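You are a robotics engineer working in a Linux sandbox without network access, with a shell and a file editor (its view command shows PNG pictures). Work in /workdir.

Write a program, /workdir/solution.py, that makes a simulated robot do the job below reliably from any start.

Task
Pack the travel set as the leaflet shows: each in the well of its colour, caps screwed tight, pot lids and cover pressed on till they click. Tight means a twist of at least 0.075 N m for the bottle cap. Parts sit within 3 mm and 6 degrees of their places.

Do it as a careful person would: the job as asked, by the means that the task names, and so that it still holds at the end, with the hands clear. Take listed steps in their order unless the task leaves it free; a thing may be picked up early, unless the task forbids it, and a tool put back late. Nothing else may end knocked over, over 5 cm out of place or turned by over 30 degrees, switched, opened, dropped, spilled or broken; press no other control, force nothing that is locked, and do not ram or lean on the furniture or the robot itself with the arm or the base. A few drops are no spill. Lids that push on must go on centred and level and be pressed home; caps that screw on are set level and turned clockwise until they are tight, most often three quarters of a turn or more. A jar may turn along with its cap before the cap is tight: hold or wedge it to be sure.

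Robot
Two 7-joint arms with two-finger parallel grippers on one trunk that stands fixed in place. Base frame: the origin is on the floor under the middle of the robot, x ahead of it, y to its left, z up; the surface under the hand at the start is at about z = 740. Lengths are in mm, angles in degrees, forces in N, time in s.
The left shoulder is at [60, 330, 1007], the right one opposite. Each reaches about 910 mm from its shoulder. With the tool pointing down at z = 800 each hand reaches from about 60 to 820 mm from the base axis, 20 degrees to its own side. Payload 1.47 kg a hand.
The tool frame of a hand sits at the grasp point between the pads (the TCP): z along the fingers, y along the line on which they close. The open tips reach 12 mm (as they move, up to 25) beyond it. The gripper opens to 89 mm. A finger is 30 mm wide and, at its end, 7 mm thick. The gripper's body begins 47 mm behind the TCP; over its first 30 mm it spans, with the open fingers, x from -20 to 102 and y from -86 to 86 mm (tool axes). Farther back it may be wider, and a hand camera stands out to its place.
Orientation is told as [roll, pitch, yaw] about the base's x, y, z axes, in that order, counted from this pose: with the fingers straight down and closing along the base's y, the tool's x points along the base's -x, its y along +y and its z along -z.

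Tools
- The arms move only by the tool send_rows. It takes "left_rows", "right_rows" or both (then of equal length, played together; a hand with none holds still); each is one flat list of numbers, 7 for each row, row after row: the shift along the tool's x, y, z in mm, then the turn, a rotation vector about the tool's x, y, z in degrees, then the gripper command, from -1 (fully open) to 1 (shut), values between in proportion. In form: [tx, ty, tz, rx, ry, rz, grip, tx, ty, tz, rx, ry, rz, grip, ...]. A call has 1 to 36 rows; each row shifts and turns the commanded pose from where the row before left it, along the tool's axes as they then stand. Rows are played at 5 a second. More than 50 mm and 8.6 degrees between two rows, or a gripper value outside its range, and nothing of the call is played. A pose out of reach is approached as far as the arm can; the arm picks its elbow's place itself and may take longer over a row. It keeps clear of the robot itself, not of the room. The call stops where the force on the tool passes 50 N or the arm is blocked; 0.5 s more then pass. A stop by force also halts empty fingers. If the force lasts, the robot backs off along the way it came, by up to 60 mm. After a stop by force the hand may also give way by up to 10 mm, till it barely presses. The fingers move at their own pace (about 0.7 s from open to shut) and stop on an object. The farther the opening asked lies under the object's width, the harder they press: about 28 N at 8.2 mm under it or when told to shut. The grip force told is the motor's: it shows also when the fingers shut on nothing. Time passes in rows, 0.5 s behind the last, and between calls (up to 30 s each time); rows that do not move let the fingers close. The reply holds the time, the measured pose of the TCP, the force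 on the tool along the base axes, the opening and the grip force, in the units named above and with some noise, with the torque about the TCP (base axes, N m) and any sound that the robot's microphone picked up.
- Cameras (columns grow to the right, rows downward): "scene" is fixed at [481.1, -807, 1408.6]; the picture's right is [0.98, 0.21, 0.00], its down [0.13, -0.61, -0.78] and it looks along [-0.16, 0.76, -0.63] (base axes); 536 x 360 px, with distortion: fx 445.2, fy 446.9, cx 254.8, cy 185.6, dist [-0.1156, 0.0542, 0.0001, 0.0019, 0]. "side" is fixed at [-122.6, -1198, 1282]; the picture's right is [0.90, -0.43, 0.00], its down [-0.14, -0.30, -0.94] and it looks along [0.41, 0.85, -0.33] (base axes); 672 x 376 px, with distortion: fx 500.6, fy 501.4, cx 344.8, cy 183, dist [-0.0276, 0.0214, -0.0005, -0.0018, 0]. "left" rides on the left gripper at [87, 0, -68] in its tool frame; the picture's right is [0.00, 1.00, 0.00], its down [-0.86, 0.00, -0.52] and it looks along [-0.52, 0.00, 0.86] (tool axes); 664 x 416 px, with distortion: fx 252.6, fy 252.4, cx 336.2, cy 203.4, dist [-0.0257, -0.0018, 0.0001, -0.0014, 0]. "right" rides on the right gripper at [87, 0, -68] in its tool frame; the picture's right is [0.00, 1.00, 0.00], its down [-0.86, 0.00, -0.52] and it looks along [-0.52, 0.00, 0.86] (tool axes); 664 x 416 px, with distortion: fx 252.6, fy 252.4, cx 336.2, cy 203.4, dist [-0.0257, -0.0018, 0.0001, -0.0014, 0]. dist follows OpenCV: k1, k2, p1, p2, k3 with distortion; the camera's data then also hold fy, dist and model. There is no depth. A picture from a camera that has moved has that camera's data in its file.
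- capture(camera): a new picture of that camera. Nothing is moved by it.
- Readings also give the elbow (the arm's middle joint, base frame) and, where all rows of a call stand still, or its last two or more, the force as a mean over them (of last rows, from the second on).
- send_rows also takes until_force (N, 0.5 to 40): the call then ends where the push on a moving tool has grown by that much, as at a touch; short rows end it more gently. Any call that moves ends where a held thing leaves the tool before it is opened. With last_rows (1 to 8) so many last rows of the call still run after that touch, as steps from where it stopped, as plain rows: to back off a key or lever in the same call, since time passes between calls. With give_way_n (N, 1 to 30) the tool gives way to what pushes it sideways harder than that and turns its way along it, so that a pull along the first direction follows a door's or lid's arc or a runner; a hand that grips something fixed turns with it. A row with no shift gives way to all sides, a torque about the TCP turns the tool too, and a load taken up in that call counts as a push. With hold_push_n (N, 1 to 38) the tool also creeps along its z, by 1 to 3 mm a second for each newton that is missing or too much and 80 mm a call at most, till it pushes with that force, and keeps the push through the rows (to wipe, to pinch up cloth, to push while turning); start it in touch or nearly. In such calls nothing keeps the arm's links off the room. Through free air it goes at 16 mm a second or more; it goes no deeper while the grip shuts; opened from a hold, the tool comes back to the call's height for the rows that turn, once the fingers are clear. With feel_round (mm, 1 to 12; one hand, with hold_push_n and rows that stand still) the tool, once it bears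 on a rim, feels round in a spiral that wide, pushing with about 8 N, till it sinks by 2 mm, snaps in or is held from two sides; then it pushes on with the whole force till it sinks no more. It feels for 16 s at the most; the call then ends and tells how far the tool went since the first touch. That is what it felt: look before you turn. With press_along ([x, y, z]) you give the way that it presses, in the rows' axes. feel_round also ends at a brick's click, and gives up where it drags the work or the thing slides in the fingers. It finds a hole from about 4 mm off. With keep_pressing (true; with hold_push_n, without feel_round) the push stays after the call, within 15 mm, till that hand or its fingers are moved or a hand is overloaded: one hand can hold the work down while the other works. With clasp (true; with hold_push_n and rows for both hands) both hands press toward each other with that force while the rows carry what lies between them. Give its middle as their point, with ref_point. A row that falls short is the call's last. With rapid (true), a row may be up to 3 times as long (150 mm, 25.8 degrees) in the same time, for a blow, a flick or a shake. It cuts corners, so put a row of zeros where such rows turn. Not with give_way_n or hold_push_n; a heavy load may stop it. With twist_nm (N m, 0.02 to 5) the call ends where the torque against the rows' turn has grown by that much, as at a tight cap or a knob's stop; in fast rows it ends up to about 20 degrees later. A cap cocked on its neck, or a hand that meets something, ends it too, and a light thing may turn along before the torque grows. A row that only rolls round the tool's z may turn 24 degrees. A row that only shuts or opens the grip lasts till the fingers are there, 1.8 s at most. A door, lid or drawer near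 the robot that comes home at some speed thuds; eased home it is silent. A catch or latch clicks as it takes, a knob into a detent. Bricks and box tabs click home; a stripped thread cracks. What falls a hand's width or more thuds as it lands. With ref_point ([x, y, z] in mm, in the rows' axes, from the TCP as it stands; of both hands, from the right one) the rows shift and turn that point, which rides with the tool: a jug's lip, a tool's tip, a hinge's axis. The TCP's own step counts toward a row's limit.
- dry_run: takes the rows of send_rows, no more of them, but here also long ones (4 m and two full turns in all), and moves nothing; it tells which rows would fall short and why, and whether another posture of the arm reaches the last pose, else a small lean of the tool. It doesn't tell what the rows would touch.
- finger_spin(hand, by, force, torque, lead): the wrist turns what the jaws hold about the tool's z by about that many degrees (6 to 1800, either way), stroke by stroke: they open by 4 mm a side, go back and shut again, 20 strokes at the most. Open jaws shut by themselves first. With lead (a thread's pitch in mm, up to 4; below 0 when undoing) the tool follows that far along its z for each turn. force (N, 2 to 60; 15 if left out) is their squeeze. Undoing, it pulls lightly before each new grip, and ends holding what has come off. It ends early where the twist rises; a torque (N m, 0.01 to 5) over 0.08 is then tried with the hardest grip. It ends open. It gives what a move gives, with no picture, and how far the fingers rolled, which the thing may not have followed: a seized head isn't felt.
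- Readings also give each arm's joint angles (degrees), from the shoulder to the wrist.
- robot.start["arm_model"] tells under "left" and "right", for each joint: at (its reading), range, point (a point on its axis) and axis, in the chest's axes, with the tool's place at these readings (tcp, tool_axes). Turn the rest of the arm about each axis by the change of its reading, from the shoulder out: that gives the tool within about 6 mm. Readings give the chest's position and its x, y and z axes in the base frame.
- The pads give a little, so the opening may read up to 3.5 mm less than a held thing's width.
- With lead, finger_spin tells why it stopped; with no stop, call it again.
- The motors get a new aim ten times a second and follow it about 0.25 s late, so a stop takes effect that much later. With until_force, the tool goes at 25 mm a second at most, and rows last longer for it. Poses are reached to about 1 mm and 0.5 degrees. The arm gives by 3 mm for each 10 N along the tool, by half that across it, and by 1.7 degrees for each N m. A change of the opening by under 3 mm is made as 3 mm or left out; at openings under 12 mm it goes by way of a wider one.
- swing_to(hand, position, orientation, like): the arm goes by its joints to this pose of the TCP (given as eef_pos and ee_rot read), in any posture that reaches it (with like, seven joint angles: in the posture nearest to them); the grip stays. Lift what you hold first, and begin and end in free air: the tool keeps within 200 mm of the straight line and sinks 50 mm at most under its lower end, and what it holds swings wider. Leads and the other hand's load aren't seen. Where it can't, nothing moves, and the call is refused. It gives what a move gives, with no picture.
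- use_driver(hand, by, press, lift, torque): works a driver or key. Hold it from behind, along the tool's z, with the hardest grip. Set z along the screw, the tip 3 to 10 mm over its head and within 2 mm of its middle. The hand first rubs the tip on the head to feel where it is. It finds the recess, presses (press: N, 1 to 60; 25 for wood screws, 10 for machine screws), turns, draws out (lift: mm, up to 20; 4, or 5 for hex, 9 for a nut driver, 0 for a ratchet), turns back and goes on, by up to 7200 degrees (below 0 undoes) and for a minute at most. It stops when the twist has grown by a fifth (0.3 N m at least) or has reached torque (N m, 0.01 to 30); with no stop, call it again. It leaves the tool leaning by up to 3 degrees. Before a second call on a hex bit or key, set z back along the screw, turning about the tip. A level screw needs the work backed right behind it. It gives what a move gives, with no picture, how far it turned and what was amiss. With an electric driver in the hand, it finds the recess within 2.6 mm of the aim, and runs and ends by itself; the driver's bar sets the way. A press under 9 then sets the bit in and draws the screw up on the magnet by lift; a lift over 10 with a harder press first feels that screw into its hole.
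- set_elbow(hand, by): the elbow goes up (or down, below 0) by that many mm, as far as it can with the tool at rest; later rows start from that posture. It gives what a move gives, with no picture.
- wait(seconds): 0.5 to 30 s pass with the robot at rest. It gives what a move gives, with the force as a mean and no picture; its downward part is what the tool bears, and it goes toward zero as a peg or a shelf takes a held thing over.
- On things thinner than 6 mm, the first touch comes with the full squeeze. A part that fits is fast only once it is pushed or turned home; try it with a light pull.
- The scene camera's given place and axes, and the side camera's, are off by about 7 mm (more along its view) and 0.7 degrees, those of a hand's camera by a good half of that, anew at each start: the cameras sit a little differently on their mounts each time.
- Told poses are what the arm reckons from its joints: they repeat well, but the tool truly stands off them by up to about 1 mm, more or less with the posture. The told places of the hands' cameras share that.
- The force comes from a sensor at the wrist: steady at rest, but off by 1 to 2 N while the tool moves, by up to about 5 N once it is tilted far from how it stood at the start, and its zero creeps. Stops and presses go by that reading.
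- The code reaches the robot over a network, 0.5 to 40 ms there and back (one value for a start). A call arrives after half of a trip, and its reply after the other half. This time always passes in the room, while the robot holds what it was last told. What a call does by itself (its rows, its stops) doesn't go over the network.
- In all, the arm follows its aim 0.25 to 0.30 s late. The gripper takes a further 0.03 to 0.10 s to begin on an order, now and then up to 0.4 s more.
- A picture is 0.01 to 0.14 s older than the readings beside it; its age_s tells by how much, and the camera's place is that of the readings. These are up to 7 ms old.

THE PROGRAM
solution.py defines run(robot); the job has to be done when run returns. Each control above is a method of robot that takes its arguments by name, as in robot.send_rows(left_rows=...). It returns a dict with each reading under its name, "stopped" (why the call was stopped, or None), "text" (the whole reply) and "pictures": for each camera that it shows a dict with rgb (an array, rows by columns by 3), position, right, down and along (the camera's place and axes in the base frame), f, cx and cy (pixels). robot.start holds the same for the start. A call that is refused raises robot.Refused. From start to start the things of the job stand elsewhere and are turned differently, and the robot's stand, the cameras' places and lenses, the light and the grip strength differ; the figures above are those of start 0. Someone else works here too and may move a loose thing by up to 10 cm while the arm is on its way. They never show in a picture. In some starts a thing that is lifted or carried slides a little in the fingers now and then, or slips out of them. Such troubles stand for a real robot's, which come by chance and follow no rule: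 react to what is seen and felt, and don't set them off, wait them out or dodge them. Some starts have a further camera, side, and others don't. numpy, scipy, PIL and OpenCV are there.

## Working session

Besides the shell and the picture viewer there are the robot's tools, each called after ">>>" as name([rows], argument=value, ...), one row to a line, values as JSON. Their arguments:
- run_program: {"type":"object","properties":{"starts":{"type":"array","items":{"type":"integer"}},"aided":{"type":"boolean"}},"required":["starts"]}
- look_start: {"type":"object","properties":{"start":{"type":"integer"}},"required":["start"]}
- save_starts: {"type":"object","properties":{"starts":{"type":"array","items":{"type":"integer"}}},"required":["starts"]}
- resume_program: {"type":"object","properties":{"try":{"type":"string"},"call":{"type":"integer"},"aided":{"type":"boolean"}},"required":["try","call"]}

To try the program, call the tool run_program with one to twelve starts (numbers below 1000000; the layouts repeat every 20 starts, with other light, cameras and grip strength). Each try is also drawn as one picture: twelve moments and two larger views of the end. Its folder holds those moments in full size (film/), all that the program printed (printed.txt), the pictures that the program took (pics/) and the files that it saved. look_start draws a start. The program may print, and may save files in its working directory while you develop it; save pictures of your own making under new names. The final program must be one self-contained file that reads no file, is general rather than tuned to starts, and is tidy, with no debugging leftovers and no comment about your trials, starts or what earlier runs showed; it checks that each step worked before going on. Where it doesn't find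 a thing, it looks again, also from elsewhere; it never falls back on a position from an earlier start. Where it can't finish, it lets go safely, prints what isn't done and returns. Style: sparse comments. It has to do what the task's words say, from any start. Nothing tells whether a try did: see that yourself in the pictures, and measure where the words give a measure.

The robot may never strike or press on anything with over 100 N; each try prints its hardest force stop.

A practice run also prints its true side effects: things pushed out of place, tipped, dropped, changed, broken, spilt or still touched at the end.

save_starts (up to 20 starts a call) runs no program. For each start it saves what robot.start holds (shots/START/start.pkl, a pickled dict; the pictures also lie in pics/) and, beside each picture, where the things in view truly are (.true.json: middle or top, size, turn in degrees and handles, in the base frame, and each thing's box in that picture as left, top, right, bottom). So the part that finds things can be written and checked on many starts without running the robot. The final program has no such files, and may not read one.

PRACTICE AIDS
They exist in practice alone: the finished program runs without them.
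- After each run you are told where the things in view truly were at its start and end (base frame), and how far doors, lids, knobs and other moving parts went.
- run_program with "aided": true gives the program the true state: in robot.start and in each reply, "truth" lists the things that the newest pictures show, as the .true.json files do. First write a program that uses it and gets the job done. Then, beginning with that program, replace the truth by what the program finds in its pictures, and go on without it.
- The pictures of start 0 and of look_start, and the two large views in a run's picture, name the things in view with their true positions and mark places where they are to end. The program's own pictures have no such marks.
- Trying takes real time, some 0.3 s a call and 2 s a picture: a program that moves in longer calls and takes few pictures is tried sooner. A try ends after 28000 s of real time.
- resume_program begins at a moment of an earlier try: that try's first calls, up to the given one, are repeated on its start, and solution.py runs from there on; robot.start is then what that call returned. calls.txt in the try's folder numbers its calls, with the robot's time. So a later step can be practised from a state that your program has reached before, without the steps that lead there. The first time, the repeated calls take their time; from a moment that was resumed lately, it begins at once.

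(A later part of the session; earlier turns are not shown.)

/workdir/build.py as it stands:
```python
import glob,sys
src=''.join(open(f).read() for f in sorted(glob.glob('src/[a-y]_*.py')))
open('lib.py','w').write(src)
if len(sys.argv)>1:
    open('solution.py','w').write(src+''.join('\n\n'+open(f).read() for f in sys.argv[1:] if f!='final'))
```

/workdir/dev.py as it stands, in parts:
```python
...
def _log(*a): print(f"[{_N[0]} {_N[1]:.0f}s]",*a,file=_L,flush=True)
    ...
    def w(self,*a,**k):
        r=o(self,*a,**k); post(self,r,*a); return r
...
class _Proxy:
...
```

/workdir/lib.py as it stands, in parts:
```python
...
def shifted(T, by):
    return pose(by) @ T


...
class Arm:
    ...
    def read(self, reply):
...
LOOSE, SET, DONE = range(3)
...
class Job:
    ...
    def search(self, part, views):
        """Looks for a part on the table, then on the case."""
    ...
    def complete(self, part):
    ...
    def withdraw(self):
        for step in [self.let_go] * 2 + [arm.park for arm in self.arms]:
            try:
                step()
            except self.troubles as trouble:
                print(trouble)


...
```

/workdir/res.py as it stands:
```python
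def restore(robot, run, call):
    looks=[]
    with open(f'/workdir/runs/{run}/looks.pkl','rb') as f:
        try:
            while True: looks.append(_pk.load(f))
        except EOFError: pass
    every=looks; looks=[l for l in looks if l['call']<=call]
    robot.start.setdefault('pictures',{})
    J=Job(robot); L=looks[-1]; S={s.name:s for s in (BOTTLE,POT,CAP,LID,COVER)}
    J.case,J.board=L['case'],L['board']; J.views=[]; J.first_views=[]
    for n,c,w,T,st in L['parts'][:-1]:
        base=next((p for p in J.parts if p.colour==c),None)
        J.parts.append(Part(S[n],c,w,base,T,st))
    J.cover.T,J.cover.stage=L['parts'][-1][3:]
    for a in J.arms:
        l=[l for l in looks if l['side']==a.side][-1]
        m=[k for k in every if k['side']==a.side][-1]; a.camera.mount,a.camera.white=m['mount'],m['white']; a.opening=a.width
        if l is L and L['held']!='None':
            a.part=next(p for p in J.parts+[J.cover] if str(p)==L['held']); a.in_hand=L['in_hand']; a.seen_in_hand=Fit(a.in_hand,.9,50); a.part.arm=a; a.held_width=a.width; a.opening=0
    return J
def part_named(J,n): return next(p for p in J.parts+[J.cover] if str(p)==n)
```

```bash
cd /workdir && grep -B3 -A12 TROUBLE runs/044_start62/log.txt | grep -v "measure_case" | sed 's/  */ /g; s/\[ /[/g; s/ \]/]/g' | cut -c1-150; cat > tw.py <<'EOF'
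import glob,re,sys,numpy as np
out=[]
for f in sorted(sum((glob.glob(f'runs/{r}_*/calls_full.txt') for r in sys.argv[1:]),[])):
    caps=[];cur=None;prev=None
    for l in open(f):
        if ' send_rows ' not in l: continue
        who=l.split()[3]; arr=re.findall(r'\[([^\]]*)\]',l); yaw=float(arr[1].split(',')[2]); M=float(arr[3].split(',')[2]); j7=float(arr[4].split(',')[6])
        if who.startswith('feel<w<screw') and (cur is None or cur['ms']): cur=dict(t=0,ms=[],z=0); caps.append(cur)
        if who.startswith('grip<screw') and float(re.search(r' w([\d.]+)',l)[1])<30: cur['z']=M
        if who.startswith('twist'):
            cur['t']+=abs(j7-prev); cur['ms'].append(M-cur['z'])
        prev=j7
    out+=[(c['t'],np.mean(c['ms'][-3:])) for c in caps]
    print(f.split('/')[1],[(round(c['t']),round(float(np.mean(c['ms'][-3:])),3)) for c in caps])
o=np.array(out); print(o.min(0),o.max(0))
EOF
python tw.py 043 044
```

```text
[540 802s] found cover stage 0 [300.7 36.7 785.3] y-90.3 t0.1 true [300.0, 37.0, 786.0] t0
[543 806s] TRUE new case cover [296.0, -12.0, 786.0] tilt 0
[543 806s] fit recheck cover 1 [297.9 30.8 785.3] y-88.7 t0.0 d [-2.8 -5.9 -0.] [0. 0. 1.6] s0.38 n64
[543 806s] TROUBLE the cover isn't where it was
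[567 831s] found cover stage 0 [296.4 -12.6 785.3] y-90.3 t0.2 true [296.0, -12.0, 786.0] t0
[567 831s] PACK cover
[575 841s] dry right close_views (row 3: the arm would meet the robot's body; short by 6.0 mm and 2.0 degrees; no clear posture reaches the last pose 
[581 847s] found cover stage 0 [296.6 -11.9 785.4] y-90.4 t0.0 true [296.0, -12.0, 786.0] t0
[584 852s] fit recheck cover 1 [296.7 -12.4 785.4] y-90.5 t0.0 d [0.2 -0.5 -0.] [-0. 0. -0.] s0.99 n168
[589 859s] feel pick right [296.5 -11.7 812.6] left 0.5 off [0.3 -0.1] [0.2 1. 0.4]
[590 861s] take cover right w58.0 yaw -90 pitch 0 j7 -34.2 [-0.3 0. 27.4]
[591 861s] TRUE held cover off [-0.1 -0.6 -1.6] tilt 0 est 0
043_start42 [(674, 0.127), (698, 0.113), (716, 0.127)]
043_start47 [(681, 0.12), (713, 0.117), (693, 0.117)]
043_start51 [(712, 0.11), (676, 0.237), (714, 0.133)]
043_start52 [(712, 0.113), (727, 0.117), (704, 0.117)]
043_start53 [(665, 0.127), (694, 0.12), (709, 0.133)]
043_start54 [(686, 0.123), (712, 0.123), (717, 0.11)]
043_start55 [(713, 0.12), (679, 0.123), (689, 0.11)]
043_start56 [(705, 0.17), (676, 0.107), (665, 0.123)]
043_start57 [(711, 0.117), (676, 0.12), (710, 0.117)]
043_start58 [(650, 0.12), (709, 0.117), (708, 0.12)]
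043_start59 [(675, 0.113), (662, 0.12), (719, 0.123)]
044_start62 [(658, 0.12), (684, 0.133), (714, 0.123)]
044_start63 [(685, 0.11), (700, 0.113), (717, 0.117)]
044_start65 [(696, 0.103), (682, 0.12), (732, 0.123)]
044_start68 [(660, 0.163), (707, 0.117), (691, 0.12)]
044_start72 [(702, 0.13), (723, 0.217), (663, 0.11)]
044_start74 [(698, 0.12), (723, 0.117), (718, 0.117)]
044_start75 [(715, 0.12), (721, 0.12), (684, 0.113)]
044_start77 [(711, 0.123), (681, 0.13), (719, 0.123)]
[6.49700000e+02 1.03333333e-01] [7.32000000e+02 2.36666667e-01]
```

```bash
cd /workdir && grep -E "PACK cover|found cover" runs/044_start63/log.txt runs/044_start77/log.txt runs/044_start74/log.txt | cut -c1-110; grep -E "grip<take|capture.*learn|move<pick|move<rise<put" runs/044_start63/calls_full.txt | tail -4 | sed 's/, / /g; s/ j\[.*//' | cut -c1-170;  grep -E "grip<take|move<pick|move<rise<put" runs/044_start77/calls_full.txt | tail -3 | sed 's/, / /g; s/ j\[.*//' | cut -c1-170
```

```text
runs/044_start63/log.txt:[46 53s]    found cover stage 0 [541.7 -48.3 785. ] y-95.2 t0.2 true [542.0, -49.0, 7
runs/044_start63/log.txt:[473 707s] PACK cover
runs/044_start63/log.txt:[488 725s]    found cover stage 0 [542.1 -47.7 785.3] y-95.3 t0.0 true [543.0, -48.0,
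runs/044_start77/log.txt:[46 56s]    found cover stage 0 [ 490.4 -114.   785.4] y-89.9 t0.6 true [490.0, -115.
runs/044_start77/log.txt:[531 783s] PACK cover
runs/044_start77/log.txt:[547 806s]    found cover stage 0 [ 492.1 -114.2  785.8] y-90.2 t0.2 true [491.0, -11
runs/044_start74/log.txt:[46 56s]    found cover stage 0 [ 540.8 -114.2  784.9] y-89.9 t0.3 true [540.0, -115.
runs/044_start74/log.txt:[550 840s] PACK cover
runs/044_start74/log.txt:[566 861s]    found cover stage 0 [ 541.7 -113.5  785.5] y-90.0 t0.2 true [541.0, -11
498 capture right _lk<learn_hold<pick 
499 send_rows right move<pick<fetch [542.3 -48.2 831.8] [0.3 0.0 -95.2] F[0.6 0.6 -0.7] M[-0.1 0.1 -0.02] w58.0 f25.3
500 send_rows right move<rise<put_in [542.1 -48.2 933.9] [0.3 0.0 -95.2] F[0.7 0.7 -0.6] M[-0.12 0.12 -0.02] w58.0 f25.0
511 send_rows right move<rise<put_in [454.6 -34.1 864.9] [0.1 0.3 -98.1] F[0.5 0.5 0.1] M[-0.08 0.09 -0.01] w68.0 f0.0
558 send_rows right move<pick<fetch [492.1 -114.1 833.4] [0.0 0.2 -90.1] F[0.2 0.0 -0.7] M[0.03 0.03 0.02] w58.0 f24.7
559 send_rows right move<rise<put_in [492.5 -114.6 935.7] [0.0 0.2 -90.1] F[0.2 0.0 -0.3] M[0.05 0.03 0.02] w58.0 f24.9
570 send_rows right move<rise<put_in [403.6 -103.7 866.3] [-0.2 0.2 -91.5] F[0.3 0.0 -0.4] M[0.02 0.05 0.02] w68.0 f0.1
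```

```bash
cd /workdir && cat > t18.py <<'EOF'
def which(robot):
    import json
    for run,call,arg in json.load(open('/workdir/resume.json')):
        line=open(f'/workdir/runs/{run}/calls_full.txt').read().split('\n')[:call]
        for l in line[::-1]:
            if ' send_rows ' in l:
                side=l.split()[2]; p=eval(l[l.index('['):l.index(']')+1])
                if norm(np.subtract(p,robot.start[side+'_eef_pos']))<1.5: return run,call,arg
                break
    raise RuntimeError('no match')
def run(robot):
    robot=_Proxy(robot); r,call,arg=which(robot); J=restore(robot,r,call); c=J.cover
    for p in J.parts: p.stage=DONE
    rc=J.recheck
    def fake(part,view,refine=False):
        rc(part,view,refine); part.T=shifted(part.T,(0,arg,0)); J.recheck=rc; _log('SCENARIO',arg)
    J.recheck=fake
    al=alike
    globals()['alike']=lambda A,B,d: al(A,shifted(B,(A-B)[:3,3]),d) if d==14 else al(A,B,d)
    try: J.complete(c)
    except J.troubles as t: print(t)
    J.withdraw(); _log('END',[str(p) for p in J.parts+[J.cover] if p.stage!=DONE])
EOF
echo '[["044_start63",473,25],["044_start77",531,-55],["044_start74",550,90]]' > resume.json; python build.py dev.py res.py t18.py
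```

```text
(no output)
```

>>> resume_program(try="044_start63", call=473, aided=true)

```text
start 63: the program ran to its end; ended at 982 s after 198 calls; force stops 0; side effects: none; picture: runs/045_start63/film.png
truly, at the start (base frame, mm): travel case middle [455.0, -41.0, 758.0], turned -95.0 degrees; travel bottle middle [370.0, -93.0, 780.0], turned -95.0 degrees; cream pot middle [374.0, 213.0, 757.0], turned 3.0 degrees; travel bottle middle [383.0, -228.0, 774.0], turned 43.0 degrees; cream pot middle [379.0, -156.0, 763.0], turned -95.0 degrees; travel bottle middle [372.0, -6.0, 780.0], turned 9.0 degrees; bottle cap middle [425.0, 209.0, 748.0], turned 1.0 degrees; pot lid middle [498.0, 158.0, 746.0], turned -160.0 degrees; bottle cap middle [289.0, -103.0, 754.0], turned -152.0 degrees; pot lid middle [297.0, 111.0, 751.0], turned 92.0 degrees; bottle cap middle [281.0, -206.0, 748.0], turned -64.0 degrees; case cover middle [542.0, -49.0, 786.0], turned -95.0 degrees; black work board middle [430.0, -38.0, 743.0], turned -95.0 degrees; yellow t-shirt middle [382.0, -502.0, 763.0], its own corners (two of the hem, then the upper outer ends) [[293.0, -522.0, 742.0], [363.0, -581.0, 755.0], [437.0, -590.0, 751.0], [347.0, -401.0, 741.0]], the middle of its top edge [489.0, -535.0, 754.0], 24% lying open; travel leaflet middle [760.0, -69.0, 873.0], turned -107.0 degrees
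truly, at the end (base frame, mm): travel case middle [455.0, -35.0, 758.0], turned -98.0 degrees; travel bottle middle [468.0, 50.0, 786.0], turned -100.0 degrees; cream pot middle [461.0, 9.0, 769.0], turned -80.0 degrees; travel bottle middle [455.0, -35.0, 786.0], turned 79.0 degrees; cream pot middle [448.0, -78.0, 769.0], turned -43.0 degrees; travel bottle middle [443.0, -120.0, 786.0], turned 79.0 degrees; bottle cap middle [468.0, 50.0, 817.0], turned -81.0 degrees; pot lid middle [462.0, 9.0, 787.0], turned 117.0 degrees; bottle cap middle [455.0, -35.0, 817.0], turned -115.0 degrees; pot lid middle [448.0, -78.0, 786.0], turned -1.0 degrees; bottle cap middle [443.0, -120.0, 817.0], turned -23.0 degrees; case cover middle [455.0, -35.0, 792.0], turned -98.0 degrees; yellow t-shirt middle [382.0, -502.0, 763.0], its own corners (two of the hem, then the upper outer ends) [[293.0, -522.0, 742.0], [363.0, -581.0, 755.0], [437.0, -590.0, 751.0], [347.0, -401.0, 741.0]], the middle of its top edge [489.0, -535.0, 754.0], 24% lying open; folded white t-shirt middle [618.0, -514.0, 770.0], turned -89.0 degrees; folded teal t-shirt middle [624.0, -508.0, 750.0], turned -91.0 degrees
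something is in the way of the cover
the cover isn't where it was
```

>>> resume_program(try="044_start77", call=531, aided=true)

```text
start 77: the program ran to its end; ended at 1002 s after 149 calls; force stops 0; side effects: none; picture: runs/046_start77/film.png
truly, at the start (base frame, mm): travel case middle [403.0, -115.0, 758.0], turned -90.0 degrees; travel bottle middle [274.0, -347.0, 774.0], turned 146.0 degrees; cream pot middle [366.0, 50.0, 761.0], turned 124.0 degrees; travel bottle middle [323.0, -55.0, 780.0], turned -90.0 degrees; cream pot middle [355.0, -326.0, 757.0], turned -138.0 degrees; travel bottle middle [323.0, -115.0, 780.0], turned -90.0 degrees; bottle cap middle [450.0, 42.0, 753.0], turned -175.0 degrees; pot lid middle [260.0, -115.0, 752.0], turned -90.0 degrees; bottle cap middle [248.0, -193.0, 754.0], turned -113.0 degrees; pot lid middle [274.0, 82.0, 746.0], turned -65.0 degrees; bottle cap middle [228.0, -54.0, 753.0], turned -110.0 degrees; case cover middle [490.0, -115.0, 786.0], turned -90.0 degrees; black work board middle [378.0, -115.0, 743.0], turned -90.0 degrees; travel leaflet middle [707.0, -59.0, 873.0], turned -109.0 degrees
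truly, at the end (base frame, mm): travel case middle [404.0, -104.0, 758.0], turned -92.0 degrees; travel bottle middle [407.0, -18.0, 786.0], turned -92.0 degrees; cream pot middle [405.0, -62.0, 769.0], turned 78.0 degrees; travel bottle middle [404.0, -105.0, 786.0], turned -94.0 degrees; cream pot middle [403.0, -147.0, 769.0], turned -48.0 degrees; travel bottle middle [402.0, -190.0, 786.0], turned -94.0 degrees; bottle cap middle [407.0, -18.0, 817.0], turned -160.0 degrees; pot lid middle [405.0, -62.0, 786.0], turned -46.0 degrees; bottle cap middle [404.0, -105.0, 817.0], turned -131.0 degrees; pot lid middle [403.0, -147.0, 786.0], turned -112.0 degrees; bottle cap middle [402.0, -190.0, 817.0], turned -20.0 degrees; case cover middle [404.0, -104.0, 792.0], turned -92.0 degrees; yellow t-shirt middle [332.0, -602.0, 763.0], its own corners (two of the hem, then the upper outer ends) [[243.0, -622.0, 742.0], [313.0, -681.0, 755.0], [388.0, -690.0, 751.0], [297.0, -501.0, 741.0]], the middle of its top edge [439.0, -635.0, 754.0], 24% lying open; folded white t-shirt middle [568.0, -614.0, 770.0], turned -89.0 degrees; folded teal t-shirt middle [575.0, -608.0, 750.0], turned -91.0 degrees
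something is in the way of the cover
```

>>> resume_program(try="044_start74", call=550, aided=true)

```text
start 74: the program ran to its end; ended at 1044 s after 135 calls; force stops 0; side effects: none; picture: runs/047_start74/film.png
truly, at the start (base frame, mm): travel case middle [453.0, -115.0, 758.0], turned -90.0 degrees; travel bottle middle [377.0, -90.0, 780.0], turned 7.0 degrees; cream pot middle [302.0, -114.0, 763.0], turned 51.0 degrees; travel bottle middle [318.0, -181.0, 780.0], turned 178.0 degrees; cream pot middle [340.0, -237.0, 763.0], turned -180.0 degrees; travel bottle middle [339.0, -312.0, 774.0], turned 102.0 degrees; bottle cap middle [318.0, 41.0, 753.0], turned 47.0 degrees; pot lid middle [519.0, 42.0, 750.0], turned 66.0 degrees; bottle cap middle [278.0, -236.0, 753.0], turned 119.0 degrees; pot lid middle [474.0, 135.0, 746.0], turned 132.0 degrees; bottle cap middle [302.0, -57.0, 754.0], turned 129.0 degrees; case cover middle [540.0, -115.0, 786.0], turned -90.0 degrees; black work board middle [428.0, -115.0, 743.0], turned -90.0 degrees; travel leaflet middle [753.0, -68.0, 873.0], turned -95.0 degrees; yellow t-shirt middle [382.0, -602.0, 763.0], its own corners (two of the hem, then the upper outer ends) [[293.0, -622.0, 742.0], [363.0, -681.0, 755.0], [438.0, -690.0, 751.0], [347.0, -501.0, 741.0]], the middle of its top edge [489.0, -635.0, 754.0], 24% lying open; folded white t-shirt middle [618.0, -614.0, 770.0], turned -89.0 degrees
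truly, at the end (base frame, mm): travel case middle [452.0, -107.0, 758.0], turned -92.0 degrees; travel bottle middle [455.0, -21.0, 786.0], turned 86.0 degrees; cream pot middle [453.0, -65.0, 769.0], turned 95.0 degrees; travel bottle middle [452.0, -107.0, 786.0], turned -95.0 degrees; cream pot middle [450.0, -150.0, 769.0], turned -152.0 degrees; travel bottle middle [448.0, -193.0, 786.0], turned 85.0 degrees; bottle cap middle [455.0, -21.0, 817.0], turned 61.0 degrees; pot lid middle [453.0, -65.0, 786.0], turned 80.0 degrees; bottle cap middle [452.0, -108.0, 817.0], turned 45.0 degrees; pot lid middle [450.0, -150.0, 786.0], turned 69.0 degrees; bottle cap middle [448.0, -193.0, 817.0], turned 174.0 degrees; case cover middle [452.0, -107.0, 793.0], turned -92.0 degrees; yellow t-shirt middle [382.0, -602.0, 763.0], its own corners (two of the hem, then the upper outer ends) [[293.0, -622.0, 742.0], [363.0, -681.0, 755.0], [438.0, -690.0, 751.0], [347.0, -501.0, 741.0]], the middle of its top edge [489.0, -635.0, 754.0], 24% lying open; folded white t-shirt middle [618.0, -614.0, 770.0], turned -89.0 degrees; folded teal t-shirt middle [625.0, -608.0, 750.0], turned -91.0 degrees
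the cover slid in the fingers
```

```bash
cd /workdir && grep -B4 -A1 "TROUBLE the cover isn" runs/045_start63/log.txt | sed 's/  */ /g; s/\[ /[/g; s/ \]/]/g' | cut -c1-150; grep END runs/04[567]*/log.txt; grep -E "PACK (blue cap|green cap)" runs/044_start63/log.txt; cat > t19.py <<'EOF'
def run(robot):
    robot=_Proxy(robot); J=restore(robot,'044_start63',CALL)
    for p in J.parts[:5]: p.stage=DONE
    c=part_named(J,'blue cap'); c.stage=SET
    try: J.complete(c)
    except J.troubles as t: print(t)
    J.withdraw(); _log('END',[str(p) for p in J.parts+[J.cover] if p.stage!=DONE])
EOF
n=$(grep "PACK green cap" runs/044_start63/log.txt | sed 's/\[\([0-9]*\).*/\1/'); sed -i "s/CALL/$n/" t19.py; echo $n; python build.py dev.py res.py t19.py
```

```text
[100 847s] fit measure_case case 5 [453.9 -35. 758.] y-98.3 t0.0 d [-0.3 -0.3 0.] [0. 0. -0.] s0.91 n851
[100 847s] found cover stage 0 [338.1 -53.8 785.2] y-95.4 t0.1 true [339.0, -54.0, 786.0] t0
[103 852s] TRUE new case cover [373.0, -5.0, 786.0] tilt 0
[103 852s] fit recheck cover 1 [339.3 -53.9 785.2] y-95.0 t0.1 d [1.2 -0.1 -0.] [0. -0. 0.4] s0.27 n47
[103 852s] TROUBLE the cover isn't where it was
[133 886s] fit measure_case case 8 [454.3 -34.7 758.] y-98.3 t0.0 d [0.4 0.3 -0.] [-0. 0. -0.] s0.85 n944
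runs/045_start63/log.txt:[198 982s] END []
runs/046_start77/log.txt:[149 1002s] END []
runs/047_start74/log.txt:[135 1044s] END []
[183 276s] PACK blue cap
[255 391s] PACK green cap
255
```

>>> resume_program(try="044_start63", call=255, aided=true)

```text
start 63: the program ran to its end; ended at 444 s after 40 calls; force stops 0; side effects: none; picture: runs/048_start63/film.png
truly, at the start (base frame, mm): travel case middle [455.0, -41.0, 758.0], turned -95.0 degrees; travel bottle middle [370.0, -93.0, 780.0], turned -95.0 degrees; cream pot middle [374.0, 213.0, 757.0], turned 3.0 degrees; travel bottle middle [383.0, -228.0, 774.0], turned 43.0 degrees; cream pot middle [379.0, -156.0, 763.0], turned -95.0 degrees; travel bottle middle [372.0, -6.0, 780.0], turned 9.0 degrees; bottle cap middle [425.0, 209.0, 748.0], turned 1.0 degrees; pot lid middle [498.0, 158.0, 746.0], turned -160.0 degrees; bottle cap middle [289.0, -103.0, 754.0], turned -152.0 degrees; pot lid middle [297.0, 111.0, 751.0], turned 92.0 degrees; bottle cap middle [281.0, -206.0, 748.0], turned -64.0 degrees; case cover middle [542.0, -49.0, 786.0], turned -95.0 degrees; black work board middle [430.0, -38.0, 743.0], turned -95.0 degrees; yellow t-shirt middle [382.0, -502.0, 763.0], its own corners (two of the hem, then the upper outer ends) [[293.0, -522.0, 742.0], [363.0, -581.0, 755.0], [437.0, -590.0, 751.0], [347.0, -401.0, 741.0]], the middle of its top edge [489.0, -535.0, 754.0], 24% lying open; travel leaflet middle [760.0, -69.0, 873.0], turned -107.0 degrees
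truly, at the end (base frame, mm): travel case middle [456.0, -36.0, 758.0], turned -102.0 degrees; travel bottle middle [474.0, 48.0, 786.0], turned -104.0 degrees; cream pot middle [374.0, 213.0, 757.0], turned 3.0 degrees; travel bottle middle [456.0, -36.0, 786.0], turned 76.0 degrees; cream pot middle [380.0, -156.0, 763.0], turned -95.0 degrees; travel bottle middle [439.0, -120.0, 786.0], turned 78.0 degrees; bottle cap middle [474.0, 48.0, 817.0], turned -84.0 degrees; pot lid middle [498.0, 158.0, 746.0], turned -160.0 degrees; bottle cap middle [456.0, -36.0, 817.0], turned -121.0 degrees; pot lid middle [298.0, 112.0, 750.0], turned 94.0 degrees; bottle cap middle [281.0, -206.0, 748.0], turned -64.0 degrees; case cover middle [543.0, -49.0, 786.0], turned -95.0 degrees; yellow t-shirt middle [382.0, -502.0, 763.0], its own corners (two of the hem, then the upper outer ends) [[293.0, -522.0, 742.0], [363.0, -581.0, 755.0], [437.0, -590.0, 751.0], [347.0, -401.0, 741.0]], the middle of its top edge [489.0, -535.0, 754.0], 24% lying open; folded white t-shirt middle [618.0, -514.0, 770.0], turned -89.0 degrees; folded teal t-shirt middle [624.0, -508.0, 750.0], turned -91.0 degrees
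```

```bash
cd /workdir && sed 's/  */ /g; s/\[ /[/g; s/ \]/]/g' runs/048_start63/log.txt | cut -c1-150 | tail -22; grep twist runs/048_start63/calls_full.txt | sed 's/, / /g; s/ j\[.*//' | cut -c1-150
```

```text
[0 0s] PACK blue cap
[3 398s] fit measure_case case 1 [456.1 -35.1 758.] y-97.0 t0.0 d [0.5 2.2 -0.] [-0. 0. -1.1] s0.67 n221
[3 398s] fit measure_case case 1 [456.2 -35.1 758.] y-97.1 t0.0 d [0.6 2.2 -0.] [-0. 0. -1.2] s0.70 n229
[3 398s] fit base_offset blue bottle 1 [455.9 -36.3 786.] y-99.5 t0.0 d [-0.3 -1.2 -0.] [-0. -0. -2.4] s0.87 n40
[8 404s] feel screw left [456.4 -35.8 846.] left 1.1 off [0.6 0.3] [-0.1 0.1 0.3]
[11 407s] stop ['twist', 'screw', 'pack'] stopped in row 2 (left hand): the torque grew by the amount asked; the commanded pose is now the measured on
[29 432s] feel touch_top left [456.3 -35. 850.2] left -0.0 off [-0.1 -0.1] [0.2 -0.5 0.9]
[31 432s] fit measure_case case 1 [455.8 -36. 758.] y-100.8 t0.0 d [-0.4 -0.9 -0.] [-0. -0. -3.7] s0.46 n148
[31 432s] fit measure_case case 1 [456.1 -35.9 758.] y-101.7 t0.0 d [-0.1 -0.8 -0.] [0. 0. -4.6] s0.87 n290
[40 444s] END ['green cap', 'yellow pot', 'purple pot', 'yellow lid', 'purple lid', 'cover']
10 send_rows left twist<screw<pack [456.7 -36.2 845.8] [0.1 0.3 -112.9] F[-2.0 2.5 9.2] M[0.12 0.13 0.01] w24.8 f24.7
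11 send_rows left twist<screw<pack [456.3 -36.4 845.9] [0.1 0.3 -113.4] F[-0.1 -0.1 1.0] M[0.0 0.07 -0.03] w24.8 f24.4
12 send_rows left twist<screw<pack [458.1 -37.7 845.8] [0.2 0.3 -117.1] F[-2.0 2.8 12.6] M[0.14 0.2 0.06] w24.8 f25.2
13 send_rows left twist<screw<pack [458.1 -37.4 845.8] [0.3 0.2 -118.5] F[-2.6 1.2 12.1] M[0.14 0.2 0.06] w24.8 f24.6
14 send_rows left twist<screw<pack [458.4 -37.9 845.8] [0.2 0.4 -119.8] F[-1.3 1.8 11.8] M[0.08 0.18 0.11] w24.8 f24.7
15 send_rows left twist<screw<pack [458.5 -37.9 845.8] [0.2 0.4 -119.8] F[-1.3 1.6 11.9] M[0.08 0.15 0.11] w24.8 f25.2
16 send_rows left twist<screw<pack [458.5 -37.9 845.8] [0.2 0.4 -119.8] F[-1.1 1.3 11.8] M[0.1 0.14 0.09] w24.8 f25.1
17 send_rows left twist<screw<pack [459.1 -38.0 845.7] [0.3 0.2 -121.2] F[-1.3 1.1 11.7] M[0.06 0.06 0.25] w24.8 f25.1
18 send_rows left twist<screw<pack [459.1 -38.1 845.7] [0.3 0.2 -121.2] F[-1.0 0.8 11.6] M[0.09 0.09 0.23] w24.8 f24.8
19 send_rows left twist<screw<pack [459.2 -38.1 845.7] [0.3 0.1 -121.2] F[-1.3 0.9 11.7] M[0.06 0.02 0.22] w24.8 f25.1
```

```bash
cd /workdir && python build.py final && python -c "import solution" && cp -r src bak/src_049 && cp solution.py bak/final_049.py && grep -nE "open\(|pickle|truth|_log" solution.py; md5sum solution.py
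```

```text
c55c59af6e0bfcd9e98b80dfec8e19de  solution.py
```

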